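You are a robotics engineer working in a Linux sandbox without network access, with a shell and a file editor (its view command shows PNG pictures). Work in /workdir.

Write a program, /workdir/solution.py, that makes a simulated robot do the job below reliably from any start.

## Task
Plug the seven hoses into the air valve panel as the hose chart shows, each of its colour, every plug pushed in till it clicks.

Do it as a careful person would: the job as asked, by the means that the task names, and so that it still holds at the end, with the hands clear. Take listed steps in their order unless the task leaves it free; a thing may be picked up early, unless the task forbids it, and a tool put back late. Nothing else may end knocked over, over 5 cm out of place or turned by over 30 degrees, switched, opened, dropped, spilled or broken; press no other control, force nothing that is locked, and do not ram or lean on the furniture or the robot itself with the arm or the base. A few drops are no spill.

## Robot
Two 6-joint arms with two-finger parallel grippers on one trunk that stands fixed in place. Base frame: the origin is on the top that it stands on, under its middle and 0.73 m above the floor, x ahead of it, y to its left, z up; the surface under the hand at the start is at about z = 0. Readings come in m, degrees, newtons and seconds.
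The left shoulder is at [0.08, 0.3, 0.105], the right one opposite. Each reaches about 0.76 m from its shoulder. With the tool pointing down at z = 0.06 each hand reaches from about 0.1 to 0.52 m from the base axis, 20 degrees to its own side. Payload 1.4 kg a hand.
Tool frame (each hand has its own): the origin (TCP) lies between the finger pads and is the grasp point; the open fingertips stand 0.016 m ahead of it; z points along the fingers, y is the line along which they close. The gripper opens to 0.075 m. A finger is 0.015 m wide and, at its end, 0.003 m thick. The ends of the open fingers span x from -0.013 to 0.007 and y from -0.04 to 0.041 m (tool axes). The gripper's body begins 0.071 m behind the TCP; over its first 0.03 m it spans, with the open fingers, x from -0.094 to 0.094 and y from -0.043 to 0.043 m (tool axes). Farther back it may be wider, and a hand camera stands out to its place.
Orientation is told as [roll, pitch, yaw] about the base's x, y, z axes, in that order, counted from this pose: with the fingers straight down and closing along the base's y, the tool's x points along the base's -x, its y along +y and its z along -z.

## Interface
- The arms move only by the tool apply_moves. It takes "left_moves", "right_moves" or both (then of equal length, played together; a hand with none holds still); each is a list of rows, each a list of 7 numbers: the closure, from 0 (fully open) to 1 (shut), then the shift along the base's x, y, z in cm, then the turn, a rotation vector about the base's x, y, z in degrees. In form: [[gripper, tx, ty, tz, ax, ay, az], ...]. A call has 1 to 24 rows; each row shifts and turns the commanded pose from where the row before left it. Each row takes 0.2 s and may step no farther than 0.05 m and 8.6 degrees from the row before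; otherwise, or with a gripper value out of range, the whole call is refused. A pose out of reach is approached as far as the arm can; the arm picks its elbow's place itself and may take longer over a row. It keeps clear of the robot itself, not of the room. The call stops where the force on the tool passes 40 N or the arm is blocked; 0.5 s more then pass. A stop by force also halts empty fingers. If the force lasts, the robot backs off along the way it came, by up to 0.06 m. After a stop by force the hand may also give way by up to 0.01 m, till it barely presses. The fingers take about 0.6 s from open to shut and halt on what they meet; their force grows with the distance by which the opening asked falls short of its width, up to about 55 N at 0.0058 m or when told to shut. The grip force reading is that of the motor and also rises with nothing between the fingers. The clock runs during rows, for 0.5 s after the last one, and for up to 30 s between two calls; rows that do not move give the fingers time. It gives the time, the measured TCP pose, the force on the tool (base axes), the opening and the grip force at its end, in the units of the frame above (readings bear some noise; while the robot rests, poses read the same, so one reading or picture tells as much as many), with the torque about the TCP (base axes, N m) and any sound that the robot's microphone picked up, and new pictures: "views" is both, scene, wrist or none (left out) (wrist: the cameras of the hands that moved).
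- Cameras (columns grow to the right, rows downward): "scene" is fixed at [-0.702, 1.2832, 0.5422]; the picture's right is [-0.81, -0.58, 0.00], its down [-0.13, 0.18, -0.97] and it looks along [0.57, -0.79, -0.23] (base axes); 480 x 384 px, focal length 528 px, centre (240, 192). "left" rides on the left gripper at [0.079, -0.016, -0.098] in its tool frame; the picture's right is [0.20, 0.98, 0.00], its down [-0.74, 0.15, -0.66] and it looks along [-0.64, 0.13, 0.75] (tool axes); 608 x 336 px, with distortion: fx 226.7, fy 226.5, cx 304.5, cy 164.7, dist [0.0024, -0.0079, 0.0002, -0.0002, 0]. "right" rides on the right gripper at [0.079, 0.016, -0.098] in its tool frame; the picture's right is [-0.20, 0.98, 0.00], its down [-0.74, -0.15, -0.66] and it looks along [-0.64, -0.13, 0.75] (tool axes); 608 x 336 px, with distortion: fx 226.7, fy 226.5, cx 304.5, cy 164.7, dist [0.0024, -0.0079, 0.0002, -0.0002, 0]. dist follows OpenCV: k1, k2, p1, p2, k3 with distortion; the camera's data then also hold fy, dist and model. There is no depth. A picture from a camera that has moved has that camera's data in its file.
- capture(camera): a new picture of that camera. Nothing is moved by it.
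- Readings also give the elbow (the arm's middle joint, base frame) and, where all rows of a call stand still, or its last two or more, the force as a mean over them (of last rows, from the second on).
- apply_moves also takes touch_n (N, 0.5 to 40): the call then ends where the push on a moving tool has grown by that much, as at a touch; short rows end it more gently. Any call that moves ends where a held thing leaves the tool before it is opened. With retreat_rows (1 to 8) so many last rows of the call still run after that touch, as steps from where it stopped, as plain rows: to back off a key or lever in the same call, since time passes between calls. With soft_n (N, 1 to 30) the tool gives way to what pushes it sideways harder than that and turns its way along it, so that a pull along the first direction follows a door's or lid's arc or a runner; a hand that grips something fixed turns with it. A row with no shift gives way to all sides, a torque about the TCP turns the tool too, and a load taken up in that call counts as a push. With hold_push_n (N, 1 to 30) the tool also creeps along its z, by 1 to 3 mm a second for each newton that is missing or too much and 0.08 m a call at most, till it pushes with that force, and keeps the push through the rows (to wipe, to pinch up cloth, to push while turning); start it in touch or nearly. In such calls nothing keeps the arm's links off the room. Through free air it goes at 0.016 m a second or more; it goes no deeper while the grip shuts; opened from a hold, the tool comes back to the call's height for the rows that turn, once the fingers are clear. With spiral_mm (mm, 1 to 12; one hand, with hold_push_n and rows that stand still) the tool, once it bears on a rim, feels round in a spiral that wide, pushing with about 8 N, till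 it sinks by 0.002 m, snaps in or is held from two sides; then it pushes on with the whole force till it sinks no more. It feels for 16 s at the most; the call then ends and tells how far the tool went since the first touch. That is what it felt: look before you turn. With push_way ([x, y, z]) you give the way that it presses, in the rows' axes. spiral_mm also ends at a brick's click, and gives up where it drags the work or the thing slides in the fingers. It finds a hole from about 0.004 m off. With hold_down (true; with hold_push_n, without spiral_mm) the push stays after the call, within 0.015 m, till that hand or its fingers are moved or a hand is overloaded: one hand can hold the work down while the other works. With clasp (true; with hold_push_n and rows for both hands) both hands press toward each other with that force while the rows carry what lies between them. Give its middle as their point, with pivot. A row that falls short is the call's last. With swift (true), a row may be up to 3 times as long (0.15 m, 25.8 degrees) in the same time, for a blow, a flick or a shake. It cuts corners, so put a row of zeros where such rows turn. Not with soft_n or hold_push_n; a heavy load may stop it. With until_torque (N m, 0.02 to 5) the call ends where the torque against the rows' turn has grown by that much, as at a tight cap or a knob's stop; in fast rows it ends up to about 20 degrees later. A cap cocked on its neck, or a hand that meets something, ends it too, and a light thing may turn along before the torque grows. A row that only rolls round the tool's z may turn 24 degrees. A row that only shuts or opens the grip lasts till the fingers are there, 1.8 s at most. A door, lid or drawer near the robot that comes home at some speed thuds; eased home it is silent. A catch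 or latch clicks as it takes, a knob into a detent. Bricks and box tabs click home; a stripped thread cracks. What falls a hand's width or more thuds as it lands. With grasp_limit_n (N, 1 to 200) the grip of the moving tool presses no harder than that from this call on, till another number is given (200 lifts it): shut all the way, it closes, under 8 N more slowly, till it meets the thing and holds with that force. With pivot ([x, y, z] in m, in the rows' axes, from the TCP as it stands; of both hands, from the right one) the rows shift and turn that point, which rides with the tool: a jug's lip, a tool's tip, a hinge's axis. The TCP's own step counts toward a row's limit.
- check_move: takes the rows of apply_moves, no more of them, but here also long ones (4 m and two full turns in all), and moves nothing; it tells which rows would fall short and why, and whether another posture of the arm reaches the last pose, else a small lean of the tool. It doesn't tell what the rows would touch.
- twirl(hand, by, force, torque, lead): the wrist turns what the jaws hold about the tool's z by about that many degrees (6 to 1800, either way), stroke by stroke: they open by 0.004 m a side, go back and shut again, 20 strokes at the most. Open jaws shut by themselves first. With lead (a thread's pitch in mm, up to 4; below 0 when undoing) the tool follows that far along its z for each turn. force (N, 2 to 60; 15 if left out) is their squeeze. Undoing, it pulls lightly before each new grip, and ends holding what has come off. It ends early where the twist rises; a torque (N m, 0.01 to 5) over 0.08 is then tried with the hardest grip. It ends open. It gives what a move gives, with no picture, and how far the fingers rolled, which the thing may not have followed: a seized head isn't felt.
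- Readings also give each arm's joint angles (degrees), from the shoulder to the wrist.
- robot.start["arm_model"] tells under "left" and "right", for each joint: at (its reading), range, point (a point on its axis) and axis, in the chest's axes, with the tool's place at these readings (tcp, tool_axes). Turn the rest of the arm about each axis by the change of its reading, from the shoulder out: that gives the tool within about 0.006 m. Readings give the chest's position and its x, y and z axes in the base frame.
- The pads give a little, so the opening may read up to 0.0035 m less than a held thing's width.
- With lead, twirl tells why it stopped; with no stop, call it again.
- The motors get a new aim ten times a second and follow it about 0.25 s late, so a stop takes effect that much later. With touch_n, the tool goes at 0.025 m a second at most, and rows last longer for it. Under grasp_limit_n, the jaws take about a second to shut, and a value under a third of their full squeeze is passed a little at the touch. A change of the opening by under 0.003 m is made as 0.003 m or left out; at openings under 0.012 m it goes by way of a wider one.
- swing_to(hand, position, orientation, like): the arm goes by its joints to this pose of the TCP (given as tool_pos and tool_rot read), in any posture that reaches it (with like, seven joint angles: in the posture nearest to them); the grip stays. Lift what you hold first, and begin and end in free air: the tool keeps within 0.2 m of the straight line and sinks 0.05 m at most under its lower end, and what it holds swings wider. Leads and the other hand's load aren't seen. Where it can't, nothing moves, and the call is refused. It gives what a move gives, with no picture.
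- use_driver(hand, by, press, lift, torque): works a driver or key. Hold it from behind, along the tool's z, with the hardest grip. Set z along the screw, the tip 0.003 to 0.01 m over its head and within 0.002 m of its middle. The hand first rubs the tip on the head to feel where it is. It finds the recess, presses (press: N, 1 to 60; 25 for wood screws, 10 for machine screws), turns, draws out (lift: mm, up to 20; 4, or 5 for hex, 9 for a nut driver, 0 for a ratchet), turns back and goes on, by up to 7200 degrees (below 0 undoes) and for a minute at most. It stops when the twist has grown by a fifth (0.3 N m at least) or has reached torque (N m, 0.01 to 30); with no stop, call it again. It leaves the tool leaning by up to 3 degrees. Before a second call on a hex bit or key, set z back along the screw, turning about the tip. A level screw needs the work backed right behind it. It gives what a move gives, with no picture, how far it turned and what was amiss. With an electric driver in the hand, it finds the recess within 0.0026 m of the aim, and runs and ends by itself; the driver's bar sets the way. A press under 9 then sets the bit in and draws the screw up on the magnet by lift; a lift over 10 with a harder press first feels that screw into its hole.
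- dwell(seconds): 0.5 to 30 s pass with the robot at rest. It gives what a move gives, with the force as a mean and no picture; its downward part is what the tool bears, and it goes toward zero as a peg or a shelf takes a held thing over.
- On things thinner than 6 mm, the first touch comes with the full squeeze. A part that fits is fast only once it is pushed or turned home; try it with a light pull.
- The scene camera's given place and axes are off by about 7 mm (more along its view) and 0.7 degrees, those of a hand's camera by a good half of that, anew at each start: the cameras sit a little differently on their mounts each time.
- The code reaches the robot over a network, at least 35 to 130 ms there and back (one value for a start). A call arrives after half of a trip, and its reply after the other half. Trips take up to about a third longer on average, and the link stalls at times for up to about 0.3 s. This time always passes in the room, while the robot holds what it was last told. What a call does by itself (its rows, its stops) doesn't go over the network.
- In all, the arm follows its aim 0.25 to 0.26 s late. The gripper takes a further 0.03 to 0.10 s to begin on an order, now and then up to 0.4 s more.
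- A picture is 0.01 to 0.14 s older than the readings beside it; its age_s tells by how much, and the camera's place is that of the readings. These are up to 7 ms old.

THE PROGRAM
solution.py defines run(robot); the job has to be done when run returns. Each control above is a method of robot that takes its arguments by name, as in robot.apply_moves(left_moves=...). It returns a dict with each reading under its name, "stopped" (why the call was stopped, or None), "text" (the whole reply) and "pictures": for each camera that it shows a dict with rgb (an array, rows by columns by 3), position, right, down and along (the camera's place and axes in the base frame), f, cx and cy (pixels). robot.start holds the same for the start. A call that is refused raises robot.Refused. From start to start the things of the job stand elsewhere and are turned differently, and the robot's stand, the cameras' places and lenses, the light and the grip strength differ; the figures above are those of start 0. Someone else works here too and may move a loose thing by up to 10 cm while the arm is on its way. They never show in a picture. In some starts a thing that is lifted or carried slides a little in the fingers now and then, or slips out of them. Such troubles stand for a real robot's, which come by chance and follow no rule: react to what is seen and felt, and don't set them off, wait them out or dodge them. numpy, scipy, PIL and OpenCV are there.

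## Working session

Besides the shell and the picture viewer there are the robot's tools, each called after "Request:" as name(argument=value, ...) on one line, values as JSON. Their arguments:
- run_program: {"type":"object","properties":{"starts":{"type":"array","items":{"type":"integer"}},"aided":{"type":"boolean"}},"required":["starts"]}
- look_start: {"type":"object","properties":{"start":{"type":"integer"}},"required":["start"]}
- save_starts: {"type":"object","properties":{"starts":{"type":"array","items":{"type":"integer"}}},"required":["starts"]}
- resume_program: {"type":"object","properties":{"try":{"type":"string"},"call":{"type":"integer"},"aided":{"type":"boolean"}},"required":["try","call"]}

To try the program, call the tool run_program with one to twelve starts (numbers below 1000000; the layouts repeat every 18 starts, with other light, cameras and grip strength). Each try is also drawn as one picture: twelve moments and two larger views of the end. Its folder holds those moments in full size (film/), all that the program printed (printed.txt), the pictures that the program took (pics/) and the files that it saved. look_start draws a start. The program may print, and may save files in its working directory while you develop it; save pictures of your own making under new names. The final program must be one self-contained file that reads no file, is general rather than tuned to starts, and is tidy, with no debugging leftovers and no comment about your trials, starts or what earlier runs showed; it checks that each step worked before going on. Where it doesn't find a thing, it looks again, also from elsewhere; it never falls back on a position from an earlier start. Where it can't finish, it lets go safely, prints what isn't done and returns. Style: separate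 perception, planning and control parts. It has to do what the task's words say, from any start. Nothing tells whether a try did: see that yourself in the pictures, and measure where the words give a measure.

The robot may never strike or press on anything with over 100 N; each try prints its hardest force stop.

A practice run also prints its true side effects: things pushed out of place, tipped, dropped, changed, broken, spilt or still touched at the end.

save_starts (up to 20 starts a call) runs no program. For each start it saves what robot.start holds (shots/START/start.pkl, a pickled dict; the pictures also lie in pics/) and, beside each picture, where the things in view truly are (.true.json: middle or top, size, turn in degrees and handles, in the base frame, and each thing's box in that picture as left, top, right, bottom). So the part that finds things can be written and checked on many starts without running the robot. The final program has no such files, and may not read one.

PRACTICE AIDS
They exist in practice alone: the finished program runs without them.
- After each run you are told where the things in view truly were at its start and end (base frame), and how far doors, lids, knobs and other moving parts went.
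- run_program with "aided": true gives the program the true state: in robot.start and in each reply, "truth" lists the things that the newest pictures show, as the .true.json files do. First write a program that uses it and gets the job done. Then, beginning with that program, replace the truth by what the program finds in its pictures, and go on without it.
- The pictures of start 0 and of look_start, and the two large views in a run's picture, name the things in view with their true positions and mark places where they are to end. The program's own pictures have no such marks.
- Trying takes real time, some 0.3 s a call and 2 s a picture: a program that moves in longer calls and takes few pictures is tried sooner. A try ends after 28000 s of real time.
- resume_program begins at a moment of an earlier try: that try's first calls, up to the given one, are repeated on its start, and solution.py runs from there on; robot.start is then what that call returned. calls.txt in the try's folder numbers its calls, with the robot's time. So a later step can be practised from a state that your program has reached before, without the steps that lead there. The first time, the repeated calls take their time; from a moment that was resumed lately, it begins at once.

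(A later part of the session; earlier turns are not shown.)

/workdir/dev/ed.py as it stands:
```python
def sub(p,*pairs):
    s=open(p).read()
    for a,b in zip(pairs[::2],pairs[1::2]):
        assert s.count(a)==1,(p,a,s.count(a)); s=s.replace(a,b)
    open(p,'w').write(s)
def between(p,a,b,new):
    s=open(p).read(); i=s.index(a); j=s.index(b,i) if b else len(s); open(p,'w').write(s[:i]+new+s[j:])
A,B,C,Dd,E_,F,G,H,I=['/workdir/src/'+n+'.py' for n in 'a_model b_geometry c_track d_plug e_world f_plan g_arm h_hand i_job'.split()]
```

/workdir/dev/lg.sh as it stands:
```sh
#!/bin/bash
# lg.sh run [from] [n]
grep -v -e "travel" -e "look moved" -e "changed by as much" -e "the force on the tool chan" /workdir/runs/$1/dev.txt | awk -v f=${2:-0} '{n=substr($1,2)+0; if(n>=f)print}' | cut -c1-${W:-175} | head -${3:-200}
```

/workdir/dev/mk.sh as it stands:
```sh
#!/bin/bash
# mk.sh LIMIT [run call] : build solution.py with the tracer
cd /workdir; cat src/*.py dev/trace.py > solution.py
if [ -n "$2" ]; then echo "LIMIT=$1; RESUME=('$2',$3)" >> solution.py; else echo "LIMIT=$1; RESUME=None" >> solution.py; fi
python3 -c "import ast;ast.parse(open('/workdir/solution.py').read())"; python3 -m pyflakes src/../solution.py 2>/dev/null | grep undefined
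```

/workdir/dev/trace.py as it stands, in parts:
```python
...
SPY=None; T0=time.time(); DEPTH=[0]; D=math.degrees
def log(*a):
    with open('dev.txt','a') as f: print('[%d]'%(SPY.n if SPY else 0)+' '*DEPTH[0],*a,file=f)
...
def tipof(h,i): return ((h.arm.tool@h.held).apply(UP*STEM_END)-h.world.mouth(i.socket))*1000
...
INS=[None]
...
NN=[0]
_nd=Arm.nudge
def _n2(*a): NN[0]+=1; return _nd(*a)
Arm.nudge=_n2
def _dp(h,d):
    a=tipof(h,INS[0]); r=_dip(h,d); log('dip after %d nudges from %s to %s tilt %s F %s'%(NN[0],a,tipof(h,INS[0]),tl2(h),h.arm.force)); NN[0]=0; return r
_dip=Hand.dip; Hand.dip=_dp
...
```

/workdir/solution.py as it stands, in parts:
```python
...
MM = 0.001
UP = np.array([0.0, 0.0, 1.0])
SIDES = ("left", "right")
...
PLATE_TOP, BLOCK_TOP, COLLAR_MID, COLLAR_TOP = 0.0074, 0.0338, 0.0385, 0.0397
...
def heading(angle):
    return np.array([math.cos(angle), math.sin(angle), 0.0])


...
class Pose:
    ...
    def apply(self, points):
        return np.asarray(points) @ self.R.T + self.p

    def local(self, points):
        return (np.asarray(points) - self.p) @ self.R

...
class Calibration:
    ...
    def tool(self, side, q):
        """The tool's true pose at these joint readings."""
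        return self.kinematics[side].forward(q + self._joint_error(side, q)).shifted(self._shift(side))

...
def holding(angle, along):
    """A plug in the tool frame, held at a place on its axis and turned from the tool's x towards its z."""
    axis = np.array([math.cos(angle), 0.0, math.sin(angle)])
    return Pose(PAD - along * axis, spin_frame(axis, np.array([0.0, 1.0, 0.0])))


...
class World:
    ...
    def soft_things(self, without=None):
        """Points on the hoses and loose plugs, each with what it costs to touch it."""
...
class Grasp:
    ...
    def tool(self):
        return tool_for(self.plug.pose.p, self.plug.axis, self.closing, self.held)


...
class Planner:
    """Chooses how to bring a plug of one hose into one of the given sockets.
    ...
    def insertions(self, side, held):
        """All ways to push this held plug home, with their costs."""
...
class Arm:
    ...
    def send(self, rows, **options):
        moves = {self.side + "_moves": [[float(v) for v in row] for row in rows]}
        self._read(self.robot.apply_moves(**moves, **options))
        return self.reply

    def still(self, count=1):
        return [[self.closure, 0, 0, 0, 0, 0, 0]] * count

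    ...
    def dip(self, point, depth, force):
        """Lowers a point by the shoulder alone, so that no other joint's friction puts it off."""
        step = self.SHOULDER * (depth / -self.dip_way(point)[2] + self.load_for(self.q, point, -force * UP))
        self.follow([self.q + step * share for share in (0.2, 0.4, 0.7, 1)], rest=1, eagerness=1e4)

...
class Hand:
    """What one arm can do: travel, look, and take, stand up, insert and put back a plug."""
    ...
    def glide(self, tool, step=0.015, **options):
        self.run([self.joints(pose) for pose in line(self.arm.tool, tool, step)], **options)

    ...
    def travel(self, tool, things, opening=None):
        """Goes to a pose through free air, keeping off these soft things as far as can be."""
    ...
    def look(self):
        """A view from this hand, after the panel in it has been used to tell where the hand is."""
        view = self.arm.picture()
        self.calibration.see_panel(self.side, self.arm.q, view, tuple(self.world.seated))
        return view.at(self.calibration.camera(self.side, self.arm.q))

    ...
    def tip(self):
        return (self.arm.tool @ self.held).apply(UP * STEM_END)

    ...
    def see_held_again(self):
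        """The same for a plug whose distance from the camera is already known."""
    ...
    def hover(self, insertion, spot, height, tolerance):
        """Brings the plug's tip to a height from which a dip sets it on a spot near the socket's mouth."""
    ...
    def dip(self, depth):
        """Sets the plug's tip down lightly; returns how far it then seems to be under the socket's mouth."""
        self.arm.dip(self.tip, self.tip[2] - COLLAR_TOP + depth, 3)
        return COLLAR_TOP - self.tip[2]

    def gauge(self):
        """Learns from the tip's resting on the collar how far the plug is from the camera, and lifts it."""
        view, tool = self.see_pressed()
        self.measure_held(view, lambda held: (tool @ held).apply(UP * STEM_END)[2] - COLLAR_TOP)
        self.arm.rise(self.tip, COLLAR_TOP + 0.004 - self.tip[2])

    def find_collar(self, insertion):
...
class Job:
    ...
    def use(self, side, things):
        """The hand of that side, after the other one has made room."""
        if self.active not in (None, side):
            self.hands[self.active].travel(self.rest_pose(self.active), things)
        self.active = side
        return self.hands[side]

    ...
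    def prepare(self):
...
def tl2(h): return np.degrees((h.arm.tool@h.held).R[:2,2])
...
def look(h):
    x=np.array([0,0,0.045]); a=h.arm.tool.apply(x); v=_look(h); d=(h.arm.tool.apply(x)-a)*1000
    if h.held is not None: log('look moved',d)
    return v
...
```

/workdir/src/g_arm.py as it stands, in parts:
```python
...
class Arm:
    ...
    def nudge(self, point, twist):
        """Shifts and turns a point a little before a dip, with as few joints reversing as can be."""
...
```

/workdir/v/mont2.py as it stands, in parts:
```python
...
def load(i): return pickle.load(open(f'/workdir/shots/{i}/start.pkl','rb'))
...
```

```bash
cd /workdir; for r in 2 4; do echo == $r; W=200 dev/lg.sh 027_start$r 0 400 | grep -E "plug_in|lift|swivel|at W|over socket|released|TROUBLE|aside" | grep -vE "(scene|left|right) $" | sed 's/hose \[[^]]*\] z[0-9]* t[0-9A-Za-z]*;\?//g' ; done
```

```text
== 2
[8] plug_in ==== ('red', [12], None, 0.0) sim 17 real 26 pics 3
[23]  aside dir [-5.   8.7  0. ] dir [-1.  0.  0.]
[24]  after swivel scene 
[25]  after swivel left 
[27]  lift 0.16 scene 
[28]  lift 0.16 left 
[30]  lift 0.22 scene 
[31]  lift 0.22 left 
[35]  at W scene 
[36]  at W left 
[38]  over socket scene 
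[39]  over socket left 
[59]  released scene 
[60]  released left 
[60] plug_in ==== ('yellow', [5], None, 0.0) sim 79 real 215 pics 22
[75]  aside dir [-8.7  5.  -0. ] dir [0. 1. 0.]
[76]  after swivel scene  plug [-131.   41.  -61.] z9 t75; plug [-2. -1. -3.] z67 t1
[77]  after swivel left  plug [-131.   41.  -61.] z9 t75; plug [-2. -1. -3.] z67 t1
[79]  lift 0.15 scene  plug [-130.   40. -123.] z11 t68; plug [-1. -1. -2.] z132 t1
[80]  lift 0.15 left  plug [-130.   40. -123.] z11 t68; plug [-1. -1. -2.] z132 t1
[82]  lift 0.22 scene  plug [-138.   37. -188.] z18 t46; plug [-1. -2. -3.] z203 t16
[83]  lift 0.22 left  plug [-138.   37. -188.] z18 t46; plug [-1. -2. -3.] z203 t16
[83]   TROUBLE joints a pose is out of reach
[87] plug_in ==== ('blue', [2], None, 0.0) sim 116 real 320 pics 32
[106]  aside dir [-10.  -0.  -0.] dir [-1.  0.  0.]
[107]  after swivel scene  plug [-15. -58. -47.] z23 t13; plug [-3.  1. -2.] z68 t7
[108]  after swivel left  plug [-15. -57. -47.] z23 t13; plug [-3.  1. -2.] z68 t7
[110]  lift 0.15 scene  plug [ -28.  -51. -104.] z26 t12; plug [-3.  1. -3.] z127 t7
[111]  lift 0.15 left  plug [ -28.  -51. -104.] z26 t12; plug [-3.  1. -3.] z127 t7
[113]  lift 0.23 scene  plug [ -43.  -33. -126.] z81 t11; plug [-4. -0. -3.] z204 t15
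[114]  lift 0.23 left  plug [ -43.  -34. -127.] z80 t11; plug [-4. -0. -3.] z204 t15
[117]  at W scene  plug [-45.  29. -64.] z21 t30; plug [-6.  3. -5.] z80 t0
[118]  at W left  plug [-45.  29. -64.] z21 t30; plug [-6.  3. -5.] z80 t0
[120]  over socket scene  plug [-128.   23.  -24.] z16 t51; plug [-6. -3. 43.] z83 t1
[121]  over socket left  plug [-128.   23.  -24.] z16 t51; plug [-6. -3. 43.] z83 t1
[147]  released scene  plug [-122.   26.  -31.] z9 t73; plug [-3.  1.  9.] z49 t0
[148]  released left  plug [-122.   26.  -31.] z9 t73; plug [-3.  1.  9.] z49 t0
[148] plug_in ==== ('yellow', [7], None, 0.0) sim 185 real 533 pics 52
[165]  aside dir [ -0. -10.  -0.] dir [ 0. -1.  0.]
[166]  after swivel scene  plug [-2. -0. -2.] z67 t5; plug [ 96. -74. -60.] z9 t74
[167]  after swivel right  plug [-2. -0. -2.] z67 t5; plug [ 96. -74. -60.] z9 t74
[169]  lift 0.15 scene  plug [-2. -1. -2.] z131 t6; plug [  95.  -74. -121.] z12 t67
[170]  lift 0.15 right  plug [-2. -1. -2.] z131 t6; plug [  95.  -74. -121.] z12 t67
[172]  lift 0.22 scene  plug [-2. -1. -2.] z202 t20; plug [  90.  -75. -188.] z16 t53
[173]  lift 0.22 right  plug [-2. -1. -2.] z202 t20
[176]  at W scene  plug [-1.  0. -1.] z86 t1; plug [ 49.   5. -79.] z8 t83
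[177]  at W right  plug [-1.  0. -1.] z86 t1; plug [ 49.   5. -79.] z8 t83
[179]  over socket scene  plug [ 1. -2. 44.] z84 t1; plug [  48. -128.  -33.] z7 t89
[180]  over socket right  plug [ 1. -2. 44.] z84 t1; plug [  48. -128.  -33.] z7 t89
[240]  released scene  plug [-2. -1.  9.] z49 t1; plug [  46. -129.  -34.] z6 t90
[241]  released right  plug [-2. -1.  9.] z49 t1; plug [  46. -129.  -34.] z6 t90
[241] plug_in ==== ('blue', [4], None, 0.0) sim 286 real 816 pics 83
[250]     TROUBLE run the right arm was held up
== 4
[8] plug_in ==== ('red', [12], None, 0.0) sim 17 real 27 pics 3
[27]  aside dir [ 0. 10.  0.] dir [-1.  0.  0.]
[28]  after swivel scene 
[29]  after swivel left 
[31]  lift 0.16 scene 
[32]  lift 0.16 left 
[34]  lift 0.23 scene 
[35]  lift 0.23 left 
[38]  at W scene 
[39]  at W left 
[41]  over socket scene 
[42]  over socket left  plug [-6.  0. 47.] z87 t1
[64]  released scene  plug [-3. -2.  9.] z49 t0
[65]  released left  plug [-3. -2.  9.] z49 t0
[65] plug_in ==== ('yellow', [5], None, 0.0) sim 82 real 224 pics 23
[80]  aside dir [ 0. 10.  0.] dir [0. 1. 0.]
[81]  after swivel scene  plug [-116.   43.  -64.] z9 t74; plug [ 0. -2. -2.] z71 t1
[82]  after swivel left  plug [-116.   43.  -64.] z9 t74; plug [ 0. -2. -2.] z71 t1
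[84]  lift 0.16 scene  plug [-121.   41. -123.] z13 t63; plug [-0. -3. -1.] z135 t9
[85]  lift 0.16 left  plug [-121.   41. -123.] z13 t63; plug [-0. -3. -1.] z135 t9
[87]  lift 0.23 scene  plug [-107.   46. -188.] z20 t36; plug [-0. -4. -0.] z208 t18
[88]  lift 0.23 left  plug [-106.   46. -188.] z20 t36; plug [-0. -4. -0.] z208 t18
[91]  at W scene  plug [ 22.   7. -76.] z10 t72; plug [ 2. -2. -1.] z85 t1
[92]  at W left  plug [ 22.   7. -76.] z10 t72; plug [ 2. -2. -1.] z85 t1
[94]  over socket scene  plug [ 14. 160. -32.] z8 t81; plug [ 0. -0. 46.] z86 t1
[95]  over socket left  plug [ 14. 160. -32.] z8 t80; plug [ 0. -0. 46.] z86 t1
[112]  released scene  plug [ 15. 159. -34.] z6 t90; plug [-1. -1.  9.] z49 t0
[113]  released left  plug [ 15. 159. -34.] z6 t90; plug [-1. -1.  9.] z49 t0
[113] plug_in ==== ('blue', [2], None, 0.0) sim 137 real 386 pics 42
[128]  aside dir [-10.  -0.  -0.] dir [-1.  0.  0.]
[129]  after swivel scene  plug [-19.  -7. -48.] z20 t34; plug [-2.  0. -4.] z64 t0
[130]  after swivel left  plug [-19.  -7. -48.] z20 t34; plug [-2.  0. -4.] z64 t0
[132]  lift 0.15 scene  plug [-34. -33. -96.] z38 t12; plug [-2.  1. -4.] z130 t1
[133]  lift 0.15 left  plug [-34. -33. -96.] z38 t12; plug [-2.  1. -4.] z130 t1
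[135]  lift 0.22 scene  plug [ -44.  -27. -135.] z70 t11; plug [-1. -0. -3.] z202 t17
[136]  lift 0.22 left  plug [ -44.  -27. -135.] z70 t11; plug [-1. -0. -3.] z202 t17
[139]  at W scene  plug [-36.  38. -70.] z21 t28; plug [-4.  2. -5.] z86 t1
[140]  at W left  plug [-36.  38. -70.] z21 t28; plug [-4.  2. -5.] z86 t1
[142]  over socket scene  plug [-110.   28.  -23.] z17 t49; plug [-0. -3. 42.] z82 t1
[143]  over socket left  plug [-110.   28.  -23.] z17 t49; plug [-0. -3. 42.] z82 t1
[165]  released scene  plug [-106.   31.  -29.] z11 t70; plug [-2.  0.  9.] z49 t0
[166]  released left  plug [-106.   31.  -29.] z11 t70; plug [-2.  0.  9.] z49 t0
[166] plug_in ==== ('yellow', [7], None, 0.0) sim 200 real 590 pics 61
[184]  aside dir [ -0. -10.  -0.] dir [ 0. -1.  0.]
[185]  after swivel scene  plug [-1. -2. -2.] z66 t2; plug [121. -61. -59.] z9 t75
[186]  after swivel right  plug [-1. -2. -2.] z66 t2; plug [121. -61. -59.] z9 t75
[188]  lift 0.15 scene  plug [-2. -1. -2.] z129 t1; plug [ 120.  -59. -120.] z11 t68
[189]  lift 0.15 right  plug [-2. -1. -2.] z129 t1; plug [ 120.  -59. -120.] z11 t68
[191]  lift 0.22 scene  plug [-2. -2. -1.] z199 t16; plug [ 111.  -61. -184.] z16 t54
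[192]  lift 0.22 right  plug [-2. -2. -1.] z199 t16; plug [ 111.  -61. -184.] z16 t54
[195]  at W scene  plug [-1. -1. -0.] z85 t0; plug [ 50.   8. -78.] z7 t86
[196]  at W right  plug [-1. -1. -0.] z85 t0; plug [ 50.   8. -78.] z7 t86
[198]  over socket scene  plug [-4. -4. 41.] z81 t1; plug [  52. -122.  -33.] z7 t90
[199]  over socket right  plug [-4. -4. 41.] z81 t1; plug [  52. -122.  -33.] z7 t90
[225]  released scene  plug [-2. -0.  9.] z49 t0; plug [  52. -122.  -34.] z6 t90
[226]  released right  plug [-2. -0.  9.] z49 t0; plug [  52. -122.  -34.] z6 t90
[226] plug_in ==== ('blue', [4], None, 0.0) sim 274 real 797 pics 82
[241]  aside dir [-5.   8.7  0. ] dir [0. 1. 0.]
[242]  after swivel scene plug [-33. 174. -30.] z49 t0;  plug [-103.  -67.  -73.] z6 t90; plug [-65. -90. -73.] z6 t90;  plug [-35. -
[243]  after swivel right plug [-33. 174. -30.] z49 t0;  plug [-103.  -67.  -73.] z6 t90; plug [-65. -90. -73.] z6 t90;  plug [-35. -
[245]  lift 0.15 scene plug [-35. 174. -87.] z49 t0;  plug [-105.  -67. -130.] z6 t90; plug [ -67.  -90. -130.] z6 t90;  plug [-27. -
[246]  lift 0.15 right plug [-35. 174. -87.] z49 t0;  plug [-105.  -67. -130.] z6 t90; plug [ -67.  -90. -130.] z6 t90;  plug [-27. -
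[248]  lift 0.22 scene plug [ -38.  174. -150.] z49 t0;  plug [-108.  -67. -193.] z6 t90; plug [ -70.  -90. -193.] z6 t90;  plug [ -3
[249]  lift 0.22 right plug [ -38.  174. -150.] z49 t0;  plug [-108.  -67. -193.] z6 t90; plug [ -70.  -90. -193.] z6 t90;  plug [ -3
[249]   TROUBLE joints a pose is out of reach
```

View /workdir/runs/027_start4/film/11_317s.png

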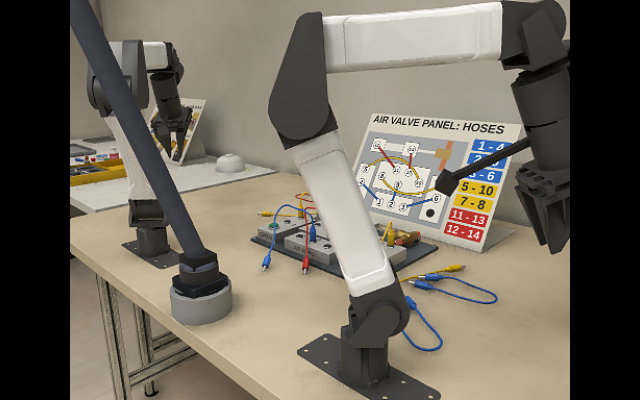

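```bash
cd /workdir; for r in 2 4 1; do echo == $r; W=150 dev/lg.sh 027_start$r 0 600 | grep -E "plug_in|dip|TROUBLE|insert|UNCLEAR|STOP|snap|  >" | sed 's/dip after//; s/nudges from//' ; done; 
```

```text
== 2
[8] plug_in ==== ('red', [12], None, 0.0) sim 17 real 26 pics 3
[39]  insert 12 [391.  -1.  71.] h 28 lean 9
[43]    1  [-2.   3.4  5.2] to [-0.9  4.2 -1.8] tilt [-2.3  0.8] F [-0.8  1.1  4.3]
[53]    6  [ 0.5 -0.1  2.9] to [-1.1 -0.4 -2.9] tilt [-1.3  1.5] F [-4.9  3.7  1.4]
[54]    > heard: snap
[57]  insert -> True (64.6s)
[60] plug_in ==== ('yellow', [5], None, 0.0) sim 79 real 215 pics 22
[83]   TROUBLE joints a pose is out of reach
[87] plug_in ==== ('blue', [2], None, 0.0) sim 116 real 320 pics 32
[121]  insert 2 [285.  20.  71.] h -91 lean 4
[125]    1  [ 5.1 -0.3  6.9] to [ 4.6  0.6 -0.6] tilt [-1.3  2.3] F [-2.9  1.3  6.4]
[141]    12  [ 0.7 -0.2  3.2] to [-0.   0.7 -2.5] tilt [-2.3 -0.3] F [-0.2  0.6  2.4]
[142]    > heard: snap
[145]  insert -> True (74.4s)
[148] plug_in ==== ('yellow', [7], None, 0.0) sim 185 real 533 pics 52
[180]  insert 7 [ 376. -114.   72.] h 2 lean 5
[184]    1  [1.6 4.8 5.6] to [ 0.1  4.7 -1.6] tilt [-1.5 -0.3] F [-1.9 -2.3  5.5]
[196]    8  [0.7 0.3 2.3] to [-0.6  0.2 -2. ] tilt [ 0.1 -0.4] F [-0.3 -0.8  2.9]
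[202]    2  [0.7 0.2 5.1] to [ 1.  -0.4  1. ] tilt [ 0.6 -1.3] F [-1.9 -1.6  5.6]
[211]    5  [1.4 0.  2.1] to [-0.1 -0.4 -2.1] tilt [ 1.2 -1.9] F [-1.4 -1.3  2.4]
[216]    1  [-1.3  0.4  2.4] to [-2.   0.1 -1.5] tilt [ 0.3 -2.7] F [-0.2 -0.3  2.1]
[221]    1  [0.5 2.  4.3] to [0.7 2.3 1. ] tilt [ 1.3 -2.1] F [-1.7 -1.4  4.5]
[229]    4  [ 0.1 -1.   2.6] to [ 1.3  0.2 -1.1] tilt [ 2.5 -2.1] F [-1.6 -0.9  5.1]
[234]    1  [0.2 0.2 2.9] to [-0.8 -0.2 -2.8] tilt [ 2.2 -2.5] F [-0.9 -1.2  2.2]
[235]    > heard: snap
[238]  insert -> True (143.5s)
[241] plug_in ==== ('blue', [4], None, 0.0) sim 286 real 816 pics 83
[250]     TROUBLE run the right arm was held up
== 4
[8] plug_in ==== ('red', [12], None, 0.0) sim 17 real 27 pics 3
[42]  insert 12 [390.  -1.  72.] h -4 lean 11
[46]    1  [-0.4  4.8  5.5] to [-0.8  5.7 -1.9] tilt [-1.  1.] F [-4.1  0.6  5.6]
[58]    8  [ 0.3 -0.3  2.2] to [ 0.5  0.8 -2.4] tilt [0.2 0.3] F [-1.4  1.3  2.4]
[59]    > heard: snap
[62]  insert -> True (68.7s)
[65] plug_in ==== ('yellow', [5], None, 0.0) sim 82 real 224 pics 23
[95]  insert 5 [374. 156.  74.] h -5 lean 10
[99]    1  [0.5 4.4 7.8] to [-1.1  4.9 -2.5] tilt [-3.1  0.3] F [-1.6  0.2  5.8]
[106]    3  [ 0.8 -0.4  3.9] to [-1.  -0.5 -3.5] tilt [-1.4 -0.1] F [-1.   1.5  4.2]
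[107]    > heard: snap
[110]  insert -> True (48.6s)
[113] plug_in ==== ('blue', [2], None, 0.0) sim 137 real 386 pics 42
[143]  insert 2 [285.  21.  71.] h -91 lean 11
[147]    1  [ 5.3 -1.4  9. ] to [6.2 0.7 0. ] tilt [-1.4  2.8] F [-1.7  0.9  7. ]
[159]    8  [-0.1  0.3  2.4] to [ 0.2  0.1 -2.9] tilt [-2.   0.5] F [-1.8  2.   2.4]
[160]    > heard: snap
[163]  insert -> True (58.3s)
[166] plug_in ==== ('yellow', [7], None, 0.0) sim 200 real 590 pics 61
[184]    UNCLEAR p[ 2.6 -0.6 19.6] phi 77 along -9.4
[199]  insert 7 [ 375. -115.   71.] h -0 lean 10
[205]    3  [1.6 6.3 5.7] to [ 0.5  5.8 -1.2] tilt [-3.4 -1. ] F [-4.  -2.7  1.8]
[211]    2  [0.2 0.2 2.5] to [-1.7 -1.3 -1. ] tilt [-2.  -2.6] F [-1.1 -1.2  3.8]
[219]    4  [0.7 0.3 5.2] to [-1.2  0.2 -3.5] tilt [-2.  -2.6] F [-1.  -0.4  4.5]
[220]    > heard: snap
[223]  insert -> True (69.7s)
[226] plug_in ==== ('blue', [4], None, 0.0) sim 274 real 797 pics 82
[249]   TROUBLE joints a pose is out of reach
== 1
[8] plug_in ==== ('red', [12], None, 0.0) sim 18 real 28 pics 3
[38]  insert 12 [394.  -1.  73.] h -0 lean 9
[47]    6  [-0.8  5.9  2.1] to [-1.8  6.3 -0.3] tilt [-2.6  0.6] F [-1.8  0.6 -1.3]
[48]    UNCLEAR p[ 2.1  0.5 20.2] phi 80 along -9.8
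[59]    8  [-1.3  0.1 -0.1] to [-0.9 -0.8 -2.3] tilt [-2.4 -1.3] F [ 1.  -0.8  2.3]
[75]    12  [ 0.9 -0.3  3.4] to [0.2 0.3 0.1] tilt [-3.  -1.3] F [-3.2  2.2  3.2]
[81]    2  [ 1.9 -0.2  1.2] to [ 1.3 -0.4  0.4] tilt [-2.2 -1.7] F [-1.1  0.9  0. ]
[93]    8  [-1.3 -0.4  2.8] to [-1.6 -0.3 -1.8] tilt [-3.5 -3. ] F [0.3 0.4 4.5]
[101]    4  [0.4 1.1 3. ] to [-0.1  1.5 -0.7] tilt [-2.7 -2.3] F [-1.3  0.1  4.1]
[108]    3  [ 0.6 -1.9  4. ] to [-1.5 -0.9 -2.2] tilt [-2.7 -1.8] F [ 0.1 -0.5  2.1]
[116]    4  [ 0.7 -0.6  4. ] to [-0.9 -0.4  0.3] tilt [-2.5 -2.3] F [0.6 0.9 5.1]
[129]    9  [ 4.3 -1.2  4.9] to [ 1.6  0.9 -0.6] tilt [-0.7 -2.4] F [-1.2  0.9  4.8]
[140]    7  [-2.9  0.1  1.6] to [-4.  -0.4 -0.7] tilt [-1.7 -2.9] F [0.3 0.5 4. ]
[141]   TROUBLE insert the mouth of socket 12 was not found
[146] plug_in ==== ('yellow', [5], None, 0.0) sim 169 real 513 pics 36
[169]   TROUBLE joints a pose is out of reach
[173] plug_in ==== ('blue', [2], None, 0.0) sim 205 real 623 pics 46
[196]   TROUBLE joints a pose is out of reach
[200] plug_in ==== ('yellow', [7], None, 0.0) sim 242 real 728 pics 56
[216]    UNCLEAR p[ 2.8 -0.9 20.6] phi 77 along -10.4
[231]  insert 7 [ 375. -115.   73.] h -0 lean 10
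[235]    1  [1.3 5.6 7. ] to [ 0.8  5.9 -1.1] tilt [-6.8 -0.9] F [-0.5 -1.2  5.8]
[248]    9  [0.2 0.5 3.3] to [-0.3  0.4 -1.7] tilt [-5.3 -1.4] F [-0.7  0.1  2.5]
[264]    12  [0.9 1.1 3.1] to [0.6 1.1 0.6] tilt [-4.5 -2. ] F [-2.7 -1.7  5.1]
[280]    12  [1.8 0.6 2.9] to [-0.5 -0.6 -1.7] tilt [-3.2 -2. ] F [-1.3 -0.1  3.4]
[287]    3  [-0.7  0.1  3. ] to [-2.2  1.5 -1.5] tilt [-3.4 -2. ] F [-1.3 -1.7  2.3]
[297]    6  [0.7 1.4 2.6] to [0.4 1.9 2.2] tilt [-0.8 -2. ] F [-3.4 -1.8  4.8]
[304]    3  [ 0.5 -1.4  4. ] to [-0.4 -1.6 -0.6] tilt [-1.8 -2.2] F [-1.1 -0.2  6.2]
[316]    8  [0.1 0.4 3. ] to [-0.7  0.2 -1. ] tilt [-1.5 -2. ] F [-1.   0.1  3.3]
[328]    8  [ 0.5 -0.8  0.2] to [ 0.3 -0.8 -0.3] tilt [-1.4 -2.8] F [-1.1 -1.   5.4]
[342]    10  [-2.7 -0.4  2.2] to [-3.6 -1.  -0.5] tilt [ 0.8 -2.7] F [-1.1 -1.3  6. ]
[343]   TROUBLE insert the mouth of socket 7 was not found
[347] plug_in ==== ('blue', [4], None, 0.0) sim 405 real 1164 pics 89
[354]     TROUBLE joints a pose is out of reach
```

```bash
cd /workdir; cat > /tmp/e.py <<'EOF'
exec(open('/workdir/dev/ed.py').read())
T='/workdir/dev/trace.py'
sub(T,"def _n2(*a): NN[0]+=1; return _nd(*a)","""def _n2(a,p,t):
    NN[0]+=1; q,l,T=a.q,a.lead,a.tool; _nd(a,p,t)
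    with open('nudge.pkl','ab') as f: pickle.dump((SPY.n,a.side,q,l,a.goal,a.lead,a.q,t,a.tool.apply(T.local(p))-p),f)""")
EOF
python3 /tmp/e.py; cat > dev/e_nudge.py <<'EOF'
def _go(j):
    rng=np.random.default_rng(1)
    for side in SIDES:
        h=j.use(side,[ (np.zeros((0,3)),0.0)]); h.held=holding(1.4,-0.009)
        for s in ((5,12) if side=='left' else (7,2)):
            i=min(Planner(j.world,'red',[s],None).insertions(side,h.held),key=lambda o:o[0])[1]; INS[0]=i
            h.travel(i.tool(j.world,h.held,0.034),j.world.soft_things())
            m=j.world.mouth; j.world.mouth=lambda n:m(n)+UP*0.02
            for k in range(4):
                h.hover(i,rng.normal(size=2)*0.0025,0.0025,0.0004); log('nudges',NN[0],tipof(h,i)); NN[0]=0
            del j.world.mouth
        h.held=None
def _r(j): j.prepare(); _go(j)
Job.run=_r
Job.survey=lambda *a,**k:None
EOF
dev/mk.sh 5; cat dev/e_nudge.py >> solution.py
```

```text
(no output)
```

Request:
run_program(starts=[1,4])

```text
start 1: the program ran to its end; ended at 125 s after 103 calls; force stops 0; side effects: none; picture: runs/028_start1/film.png
truly, at the start (base frame, m): blue air hose middle [0.2, 0.331, 0.003]; blue hose plug middle [0.194, 0.249, 0.006], turned 169.0 degrees; blue hose plug middle [0.238, 0.259, 0.006], turned 172.0 degrees; blue air hose middle [0.375, -0.291, 0.003]; blue hose plug middle [0.356, -0.21, 0.006], turned 147.0 degrees; yellow air hose middle [0.317, 0.383, 0.003]; yellow hose plug middle [0.322, 0.277, 0.006], turned 163.0 degrees; yellow hose plug middle [0.365, 0.288, 0.006], turned 171.0 degrees; yellow air hose middle [0.421, -0.355, 0.003]; yellow hose plug middle [0.44, -0.25, 0.006], turned 141.0 degrees; yellow hose plug middle [0.482, -0.268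, 0.006], turned 116.0 degrees; red air hose middle [0.44, 0.347, 0.003]; red hose plug middle [0.413, 0.26, 0.006], turned 152.0 degrees; red hose plug middle [0.458, 0.258, 0.006], turned 156.0 degrees; red air hose middle [0.544, 0.353, 0.003]; red hose plug middle [0.547, 0.261, 0.006], turned 171.0 degrees
truly, at the end (base frame, m): blue air hose middle [0.2, 0.331, 0.003]; blue hose plug middle [0.194, 0.249, 0.006], turned 169.0 degrees; blue hose plug middle [0.238, 0.259, 0.006], turned 172.0 degrees; blue air hose middle [0.278, -0.266, 0.003]; blue hose plug middle [0.213, -0.216, 0.006], turned -161.0 degrees; blue hose plug middle [0.249, -0.189, 0.006], turned -173.0 degrees; blue air hose middle [0.375, -0.291, 0.003]; blue hose plug middle [0.317, -0.233, 0.006], turned -177.0 degrees; blue hose plug middle [0.356, -0.21, 0.006], turned 147.0 degrees; yellow air hose middle [0.317, 0.383, 0.003]; yellow hose plug middle [0.322, 0.277, 0.006], turned 163.0 degrees; yellow hose plug middle [0.365, 0.288, 0.006], turned 171.0 degrees; yellow air hose middle [0.421, -0.355, 0.003]; red air hose middle [0.44, 0.347, 0.003]; red hose plug middle [0.413, 0.26, 0.006], turned 152.0 degrees; red hose plug middle [0.458, 0.258, 0.006], turned 156.0 degrees

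start 4: the program ran to its end; ended at 34 s after 27 calls; force stops 0; side effects: none; picture: runs/028_start4/film.png
truly, at the start (base frame, m): blue air hose middle [0.165, 0.205, 0.003]; blue hose plug middle [0.155, 0.123, 0.006], turned 167.0 degrees; blue hose plug middle [0.2, 0.13, 0.006], turned 170.0 degrees; blue air hose middle [0.191, -0.3, 0.003]; blue hose plug middle [0.251, -0.244, 0.006], turned 120.0 degrees; blue air hose middle [0.346, -0.305, 0.003]; blue hose plug middle [0.309, -0.232, 0.006], turned 174.0 degrees; blue hose plug middle [0.353, -0.223, 0.006], turned 162.0 degrees; yellow air hose middle [0.301, 0.352, 0.003]; yellow hose plug middle [0.278, 0.248, 0.006], turned 148.0 degrees; yellow hose plug middle [0.323, 0.248, 0.006], turned 156.0 degrees; yellow air hose middle [0.497, -0.342, 0.003]; yellow hose plug middle [0.44, -0.252, 0.006], turned 172.0 degrees; yellow hose plug middle [0.482, -0.236, 0.006], turned 174.0 degrees; red air hose middle [0.383, 0.333, 0.003]; red hose plug middle [0.409, 0.245, 0.006], turned -174.0 degrees
truly, at the end (base frame, m): blue air hose middle [0.165, 0.205, 0.003]; blue hose plug middle [0.155, 0.123, 0.006], turned 167.0 degrees; blue hose plug middle [0.2, 0.13, 0.006], turned 170.0 degrees; blue air hose middle [0.191, -0.3, 0.003]; blue hose plug middle [0.213, -0.221, 0.006], turned 133.0 degrees; blue hose plug middle [0.251, -0.244, 0.006], turned 120.0 degrees; blue air hose middle [0.346, -0.305, 0.003]; blue hose plug middle [0.309, -0.232, 0.006], turned 174.0 degrees; blue hose plug middle [0.353, -0.223, 0.006], turned 162.0 degrees; yellow air hose middle [0.301, 0.352, 0.003]; yellow hose plug middle [0.278, 0.248, 0.006], turned 148.0 degrees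; yellow hose plug middle [0.323, 0.248, 0.006], turned 156.0 degrees; yellow air hose middle [0.497, -0.342, 0.003]; yellow hose plug middle [0.44, -0.252, 0.006], turned 172.0 degrees; yellow hose plug middle [0.482, -0.236, 0.006], turned 174.0 degrees; red air hose middle [0.383, 0.333, 0.003]
 = plan_route(self.world, SoftThings(things), self.side, self.arm.q, self.joints(tool), width,
                                                                             ~~~~~~~~~~~^^^^^^
  File "solution.py", line 2141, in g
    try: r=f(*a,**k)
           ~^^^^^^^^
  File "solution.py", line 1613, in joints
    raise Trouble("a pose is out of reach")
<run_path>.Trouble: a pose is out of reach
```

```bash
cd /workdir; cat > dev/t18.py <<'EOF'
import pickle,sys,numpy as np
np.set_printoptions(suppress=True,precision=2,linewidth=200,floatmode='fixed',sign=' ')
f=open(sys.argv[1]+'/nudge.pkl','rb')
while 1:
    try: n,side,q,l,g,l2,q2,t,d=pickle.load(f)
    except EOFError: break
    s=g-q; flip=l2-l
    print(n,side[0],'want',np.round(t[:3]*1000,1),'got',np.round(d*1000,1),' '.join('%5.2f%s%5.2f|'%(a,'R' if abs(b)>0.3 else ' ',c) if a else ('     ~%5.2f|'%c if abs(c)>0.06 else ' '*11+'|') for a,b,c in zip(s,flip,q2-q)))
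EOF
python3 dev/t18.py runs/028_start1 | head -75
```

```text
8 l want [ 1.90  1.90 -9.80] got [ 2.80  1.00 -7.90]            |  1.58  1.58|      ~-0.30| -0.36 -0.25|            | -2.77 -2.45|
9 l want [-0.90  0.90 -1.90] got [ 1.60 -0.00 -0.60]            |  0.30  0.46|      ~-0.48|      ~ 0.14|      ~-0.06| -0.46 -0.74|
10 l want [-2.50  0.90 -1.30] got [-1.20  1.10 -1.40]            |            |  0.50R 0.35|            | -0.04  0.05|            |
11 l want [-1.30 -0.20  0.20] got [-1.90 -0.50 -2.10]      ~ 0.18|      ~ 0.13|  0.21  0.31|            | -0.19 -0.02|      ~ 0.07|
12 l want [ 0.60  0.30  2.20] got [-0.10 -0.30  0.30]            | -0.36R-0.08|            |            |      ~-0.14| -0.58 -0.20|
13 l want [ 0.70  0.60  1.90] got [ 0.50  0.60  0.10]            | -0.31  0.01|            |            |            | -0.93 -0.79|
14 l want [-4.40  2.60  1.80] got [-1.70  1.60  3.10]            | -1.06 -1.01|  1.10  0.65|            |            | -0.64 -0.69|
15 l want [-2.80  1.10 -1.20] got [-2.90  1.70 -1.30]            | -0.20 -0.41|  0.58  0.86|      ~-0.13| -0.04 -0.08|      ~-0.45|
16 l want [ 0.10 -0.60  0.10] got [-0.20 -0.20  0.00]            |            |            | -0.07 -0.01| -0.13  0.00|            |
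17 l want [ 0.40 -0.40  0.10] got [ 0.00  0.00 -0.00]            |            |            | -0.09  0.00| -0.06  0.00|            |
18 l want [ 0.40 -0.40  0.10] got [-0.10 -0.00 -0.10]            |            |            | -0.09 -0.03| -0.06  0.00|            |
19 l want [ 0.50 -0.40  0.20] got [-0.40 -0.90  0.10]            | -0.04  0.05|      ~-0.09| -0.10  0.08| -0.05 -0.19|            |
20 l want [ 5.40 -0.40  0.10] got [ 3.70  0.10  0.40]      ~-0.08| -0.04 -0.34|      ~ 0.32| -0.90 -0.87|      ~-0.12| -2.08 -1.85|
21 l want [ 1.60 -0.50 -0.30] got [ 0.70 -0.10  0.00]            |            |            | -0.31 -0.06|      ~-0.07| -0.22 -0.41|
22 l want [ 0.90 -0.40 -0.40] got [-0.00  0.00  0.10]            |            |            | -0.19  0.02|            | -0.06  0.00|
23 l want [ 0.90 -0.40 -0.50] got [-0.00 -0.10 -0.00]            |            |            | -0.20  0.00|            | -0.06  0.01|
24 l want [ 0.90 -0.30 -0.50] got [ 2.10 -0.80  0.10]            |            |      ~-0.09| -0.19 -0.33|      ~-0.16| -0.16 -0.44|
25 l want [-1.10  0.50 -0.50] got [ 0.30 -0.40  0.00]            | -0.08 -0.02|  0.24  0.03|      ~-0.10|            |            |
26 l want [-2.90 -2.40 -0.50] got [-0.20 -1.60  0.00]  0.21  0.08| -0.11 -0.09|  0.29  0.11|      ~-0.24| -0.27  0.03|  1.35R 1.37|
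27 l want [-2.70 -0.80 -0.60] got [-1.00 -1.10 -0.20]  0.11  0.01| -0.18  0.09|  0.39 -0.07|      ~ 0.10| -0.13 -0.13|  0.84  1.09|
28 l want [-1.60  0.30 -0.40] got [-1.30  0.20 -0.90]      ~ 0.08| -0.16 -0.07|  0.31  0.30|            |      ~ 0.07|  0.46  0.17|
29 l want [-0.30  0.10  0.60] got [-0.40 -0.40  0.00]            | -0.15 -0.03|  0.08  0.05|            |            |      ~ 0.49|
30 l want [ 0.10  0.50  0.60] got [ 0.30  0.40 -0.00]            | -0.12  0.01|  0.04 -0.02|            |            | -0.56R-0.58|
32 l want [  4.00   0.60 -14.60] got [  2.50   0.60 -12.30]      ~ 0.08|  2.33  2.34| -0.96 -1.29|      ~ 0.41|  0.50  0.46| -1.36R-1.22|
33 l want [ 1.50 -0.00 -2.40] got [ 0.80  0.30 -0.80]            |  0.49  0.27| -0.38 -0.30|      ~ 0.11|  0.16  0.04| -0.47 -0.61|
34 l want [ 0.70 -0.30 -1.50] got [ 0.10  0.10 -0.00]            |  0.32 -0.00| -0.25  0.00|            |            | -0.25 -0.11|
35 l want [ 0.60 -0.40 -1.50] got [-0.20 -0.60 -2.60]            |  0.32  0.49| -0.25 -0.26|      ~ 0.08|      ~-0.06| -0.09  0.04|
36 l want [ 0.90  0.10  1.10] got [ 3.50 -0.60 -0.70]            |      ~ 0.78| -0.15 -1.26|      ~ 0.23|      ~ 0.39| -0.74 -0.76|
37 l want [-2.60  0.80  1.80] got [-0.10  0.10  0.00]  0.14 -0.00|      ~-0.38| -0.10  0.68|  0.56 -0.41|            |      ~-0.10|
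38 l want [-2.70 -0.40  1.80] got [-2.50  1.30 -0.10]  0.15  0.03|      ~ 0.21| -0.14 -0.35|  0.45  0.75|      ~ 0.06|  1.00R 0.81|
39 l want [-0.10 -1.70  1.90] got [-2.00 -0.30  0.70]  0.10  0.04|      ~-0.20| -0.26  0.21|      ~ 0.12|      ~-0.08|  0.67  1.04|
40 l want [ 1.90 -1.40  1.20] got [-0.60 -1.00  0.20]      ~ 0.15|  0.16  0.14| -0.62 -0.30|      ~ 0.16|  0.04 -0.01|            |
41 l want [ 2.50 -0.40  1.00] got [ 2.00 -0.20  1.10]            |  0.16  0.19| -0.57 -0.62|      ~ 0.10|  0.34  0.38|            |
42 l want [ 0.50 -0.20 -0.10] got [ 0.40 -0.60  0.90]            |  0.09  0.32| -0.15 -0.81|      ~ 0.39|  0.05 -0.01|            |
43 l want [ 0.10  0.40 -1.00] got [ 0.20  0.10  0.00]            |  0.13 -0.26|      ~ 0.48|      ~-0.32|  0.10 -0.01|            |
44 l want [-2.70  0.20 -1.10] got [-0.10  0.20 -0.10]  0.12  0.04|  0.14  0.19|      ~-0.31|  0.39  0.22|      ~ 0.29|  0.76  0.74|
45 l want [-2.60  0.00 -0.90] got [-0.50 -0.20 -0.10]  0.13 -0.01|  0.12 -0.37|      ~ 0.69|  0.36 -0.41|      ~-0.06|  0.79  0.39|
46 l want [-2.10  0.30 -0.90] got [-1.30 -0.70 -0.20]  0.09  0.14|  0.11 -0.00|            |  0.32  0.06|      ~ 0.08|  0.54  0.63|
47 l want [-0.80  0.90 -0.70] got [-2.00  1.80 -3.20]            |  0.09 -0.09|      ~ 0.96|  0.22 -0.17|  0.03  0.05|      ~ 0.11|
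48 l want [ 1.10 -0.80  2.50] got [ 0.10 -0.20 -0.00]            |      ~ 0.10| -0.36 -0.19|      ~ 0.08|  0.03 -0.01|      ~-0.08|
49 l want [ 1.00 -0.60  2.50] got [-0.40  0.10  0.70]            |            | -0.42 -0.07|  0.09  0.13|  0.05  0.04|      ~ 0.40|
50 l want [ 3.30 -1.60  1.80] got [ 2.10 -2.00  2.60]            |  0.23  0.12| -0.92 -0.88|            |  0.24 -0.02|      ~ 0.09|
51 l want [ 1.20  0.30 -0.80] got [ 1.20  1.10  0.10]            |  0.20  0.03| -0.20 -0.07|            |  0.26  0.50|            |
52 l want [ 0.00 -0.80 -0.80] got [ 0.00 -0.00 -0.10]            |  0.18  0.04| -0.15 -0.04|            |      ~ 0.14|  0.61  0.33|
53 l want [-0.00 -0.70 -0.70] got [ 0.90 -1.50  0.70]            |  0.16  0.28| -0.13 -0.70|      ~ 0.14|      ~-0.09|  0.60  0.20|
54 l want [-0.90  0.80 -1.50] got [-0.20 -0.20 -0.00]            |  0.19  0.01|            |  0.20  0.02|            |      ~ 0.22|
55 l want [-0.70  1.00 -1.50] got [-0.20  0.20 -0.10]            |  0.19 -0.18|      ~ 0.35|  0.19 -0.17|  0.07 -0.00|            |
58 r want [ 0.20 -3.80 -8.70] got [ 1.40 -2.70 -6.10]            |  1.28  1.02|      ~-0.08|  0.17  0.03|            | -4.53 -3.65|
59 r want [-1.20 -1.10 -2.60] got [-0.00 -1.10 -2.80]      ~-0.09|  0.39  0.62|      ~-0.24|  0.24  0.27|      ~-0.07| -0.48 -0.70|
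60 r want [-1.20 -0.00  0.20] got [-0.10  0.60  0.20]      ~ 0.08|      ~-0.08|      ~ 0.07|  0.19 -0.08| -0.14 -0.02|            |
61 r want [-1.00 -0.60 -0.00] got [-1.10 -0.90  0.00]            |      ~ 0.16|      ~-0.22|  0.22  0.45|            |            |
62 r want [ 1.20 -1.40 -0.10] got [ 0.70 -1.80 -0.20]      ~-0.06|            |            |      ~ 0.11|      ~-0.16| -2.43 -2.36|
63 r want [ 0.50  0.40  0.10] got [ 0.90  1.00 -0.20]      ~ 0.08|  0.04  0.32| -0.13 -0.43|      ~ 0.12|            |      ~-0.12|
64 r want [-0.40 -0.60  0.30] got [ 0.30 -0.20  0.00]            |      ~-0.07|      ~ 0.10|  0.14 -0.10|            | -0.44 -0.41|
65 r want [-0.70 -0.40  0.30] got [ 0.10 -0.30  0.00]            |            |            |  0.16 -0.03|      ~ 0.10| -0.05  0.01|
66 r want [-0.80 -0.20  0.30] got [-0.20  0.30  0.00]            |            |            |  0.15 -0.00| -0.06 -0.00|            |
67 r want [-0.60 -0.50  0.30] got [-0.20 -0.70 -0.00]            |            |            |  0.16  0.11|            | -0.15 -0.25|
68 r want [-1.50  1.90  0.30] got [-1.50  1.40  0.10]  0.14  0.01|            |            |  0.05  0.15| -0.21 -0.32|  0.92R 0.80|
69 r want [ 0.00  0.50  0.20] got [-1.90  0.60  0.00]      ~ 0.07|            | -0.07 -0.05|      ~ 0.30|      ~-0.11|  0.54  0.57|
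70 r want [ 1.90 -0.10  0.10] got [ 0.30 -0.50  0.00]            |  0.14  0.03| -0.32 -0.05|      ~ 0.06|            | -1.37R-0.95|
71 r want [ 1.60  0.50  0.10] got [ 0.40 -0.70  0.10]            |  0.15 -0.10| -0.33  0.11|      ~-0.06|      ~-0.06| -0.54 -0.76|
72 r want [ 1.20  1.20  0.00] got [ 1.30  0.70  1.00]            |  0.20  0.11| -0.36 -0.42|      ~ 0.09| -0.11  0.05|            |
73 r want [-0.00  0.50 -1.00] got [ 0.10 -0.00  0.10]            |  0.18  0.02| -0.08 -0.06|            | -0.11 -0.00|            |
74 r want [ 1.10  4.90 -1.10] got [-0.10  2.40 -1.30]  0.26 -0.00|  0.64  0.47| -0.77 -0.40|      ~ 0.08| -0.39 -0.43|  0.73R 0.69|
75 r want [ 1.10  2.50  0.10] got [ 2.10  1.90 -0.40]  0.13  0.06|  0.25  0.45| -0.48 -0.60|            | -0.16 -0.03|  0.15  0.16|
76 r want [-1.00  0.60  0.50] got [-0.70  1.50  0.20]            |            |            |  0.10 -0.06| -0.14 -0.29|  0.67  0.43|
77 r want [-0.40 -0.90  0.30] got [ 0.10  0.10  0.00]            |            |      ~-0.07|  0.16  0.05|            | -0.80R-0.27|
78 r want [-0.50 -1.00  0.30] got [ 0.50 -0.70  0.00]            |      ~-0.07|      ~ 0.09|  0.18 -0.07|            | -0.83 -0.90|
79 r want [-0.90 -0.30  0.30] got [-0.00  0.20  0.10]            |            |      ~-0.07|  0.18  0.04| -0.05 -0.00|      ~-0.07|
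81 r want [ 5.20 -8.40 -8.20] got [ 6.50 -7.40 -2.30]      ~ 0.14|  0.63R 0.07|  0.77R 0.50|      ~ 0.11|  1.36  1.48| -6.31R-5.84|
82 r want [-1.30 -1.00 -5.90] got [-0.90 -1.80 -5.80]            |  0.71  0.79|  0.20  0.19|      ~ 0.11|      ~ 0.16|  0.81R 0.10|
83 r want [-0.40  0.80 -0.10] got [-1.20 -0.40 -1.40]      ~-0.08|            |      ~ 0.27| -0.11 -0.09|            |  1.31  1.31|
84 r want [ 0.80  1.20  1.30] got [-0.20  0.10 -0.20]            |            |            | -0.24 -0.06|            |  0.06  0.31|
85 r want [ 1.00  1.10  1.50] got [ 1.30  0.70  0.40]            | -0.24R-0.05|            | -0.23 -0.24|            | -0.31R-0.15|
86 r want [-0.30  0.30  1.20] got [ 0.20  0.70 -0.10]            | -0.18 -0.05|      ~ 0.09|      ~-0.21|      ~-0.12|  0.66R 0.15|
```

```bash
cd /workdir; cat > dev/e_spiral.py <<'EOF'
CHART=(("yellow",7,8),)
def fm(h,i):
    h.find_collar(i); h.gauge()
    for k,(r,a) in enumerate([(2.5,0),(2.5,90),(2.5,180),(2.5,270),(4,45),(4,225),(2,135),(2,315)]):
        spot=r*MM*heading(math.radians(a))[:2]
        h.hover(i,spot,0.003,0.001); h.look(); h.dip(0.003); t=SPY.t
        rep=h.arm.send(h.arm.still(1),hold_push_n=8,spiral_mm=(4 if k%2 else 6),push_way=[0,0,-1])
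        log('SPIRAL %.1fs tip %s tilt %s F %s'%(SPY.t-t,tipof(h,i),tl2(h),h.arm.force))
        h.arm.goal=h.arm.q
        h.glide(i.tool(h.world,h.held,0.012)); 
        if h.tip[2]<COLLAR_TOP+0.006: h.glide(i.tool(h.world,h.held,0.012))
        h.see_held_again()
    raise Stop
Hand.find_mouth=fm
EOF
dev/mk.sh 5; cat dev/e_spiral.py >> solution.py
```

```text
(no output)
```

Request:
run_program(starts=[1,4], aided=true)

```text
start 1: the program ran to its end; ended at 262 s after 107 calls; force stops 0; side effects: ap plug7 is still touched; picture: runs/029_start1/film.png
truly, at the start (base frame, m): blue air hose middle [0.2, 0.331, 0.003]; blue hose plug middle [0.194, 0.249, 0.006], turned 169.0 degrees; blue hose plug middle [0.238, 0.259, 0.006], turned 172.0 degrees; blue air hose middle [0.375, -0.291, 0.003]; blue hose plug middle [0.356, -0.21, 0.006], turned 147.0 degrees; yellow air hose middle [0.317, 0.383, 0.003]; yellow hose plug middle [0.322, 0.277, 0.006], turned 163.0 degrees; yellow hose plug middle [0.365, 0.288, 0.006], turned 171.0 degrees; yellow air hose middle [0.421, -0.355, 0.003]; yellow hose plug middle [0.44, -0.25, 0.006], turned 141.0 degrees; yellow hose plug middle [0.482, -0.268, 0.006], turned 116.0 degrees; red air hose middle [0.44, 0.347, 0.003]; red hose plug middle [0.413, 0.26, 0.006], turned 152.0 degrees; red hose plug middle [0.458, 0.258, 0.006], turned 156.0 degrees; red air hose middle [0.544, 0.353, 0.003]; red hose plug middle [0.547, 0.261, 0.006], turned 171.0 degrees
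truly, at the end (base frame, m): blue air hose middle [0.2, 0.331, 0.003]; blue hose plug middle [0.194, 0.249, 0.006], turned 169.0 degrees; blue hose plug middle [0.238, 0.259, 0.006], turned 172.0 degrees; blue air hose middle [0.278, -0.266, 0.003]; blue hose plug middle [0.213, -0.216, 0.006], turned -161.0 degrees; blue hose plug middle [0.249, -0.189, 0.006], turned -173.0 degrees; blue air hose middle [0.375, -0.291, 0.003]; blue hose plug middle [0.317, -0.233, 0.006], turned 168.0 degrees; blue hose plug middle [0.356, -0.211, 0.006], turned 32.0 degrees; yellow air hose middle [0.317, 0.383, 0.003]; yellow hose plug middle [0.322, 0.277, 0.006], turned 163.0 degrees; yellow hose plug middle [0.365, 0.288, 0.006], turned 171.0 degrees; yellow air hose middle [0.341, -0.172, 0.045]; yellow hose plug middle [0.375, -0.118, 0.068], turned -158.0 degrees; yellow hose plug middle [0.455, -0.233, 0.007], turned 70.0 degrees; red air hose middle [0.44, 0.347, 0.003]

start 4: the program ran to its end; ended at 245 s after 98 calls; force stops 0; side effects: ap plug7 is still touched; ap yellow hose4 is still touched; picture: runs/029_start4/film.png
truly, at the start (base frame, m): blue air hose middle [0.165, 0.205, 0.003]; blue hose plug middle [0.155, 0.123, 0.006], turned 167.0 degrees; blue hose plug middle [0.2, 0.13, 0.006], turned 170.0 degrees; blue air hose middle [0.191, -0.3, 0.003]; blue hose plug middle [0.251, -0.244, 0.006], turned 120.0 degrees; blue air hose middle [0.346, -0.305, 0.003]; blue hose plug middle [0.309, -0.232, 0.006], turned 174.0 degrees; blue hose plug middle [0.353, -0.223, 0.006], turned 162.0 degrees; yellow air hose middle [0.301, 0.352, 0.003]; yellow hose plug middle [0.278, 0.248, 0.006], turned 148.0 degrees; yellow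 hose plug middle [0.323, 0.248, 0.006], turned 156.0 degrees; yellow air hose middle [0.497, -0.342, 0.003]; yellow hose plug middle [0.44, -0.252, 0.006], turned 172.0 degrees; yellow hose plug middle [0.482, -0.236, 0.006], turned 174.0 degrees; red air hose middle [0.383, 0.333, 0.003]; red hose plug middle [0.409, 0.245, 0.006], turned -174.0 degrees
truly, at the end (base frame, m): blue air hose middle [0.165, 0.205, 0.003]; blue hose plug middle [0.155, 0.123, 0.006], turned 167.0 degrees; blue hose plug middle [0.2, 0.13, 0.006], turned 170.0 degrees; blue air hose middle [0.191, -0.3, 0.003]; blue hose plug middle [0.213, -0.221, 0.006], turned 133.0 degrees; blue hose plug middle [0.251, -0.244, 0.006], turned 120.0 degrees; blue air hose middle [0.346, -0.305, 0.003]; blue hose plug middle [0.309, -0.232, 0.006], turned 174.0 degrees; blue hose plug middle [0.353, -0.223, 0.006], turned 162.0 degrees; yellow air hose middle [0.301, 0.352, 0.003]; yellow hose plug middle [0.278, 0.248, 0.006], turned 148.0 degrees; yellow hose plug middle [0.323, 0.248, 0.006], turned 156.0 degrees; yellow air hose middle [0.351, -0.169, 0.049]; yellow hose plug middle [0.374, -0.109, 0.075], turned -166.0 degrees; yellow hose plug middle [0.477, -0.197, 0.007], turned 88.0 degrees; red air hose middle [0.383, 0.333, 0.003]
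```

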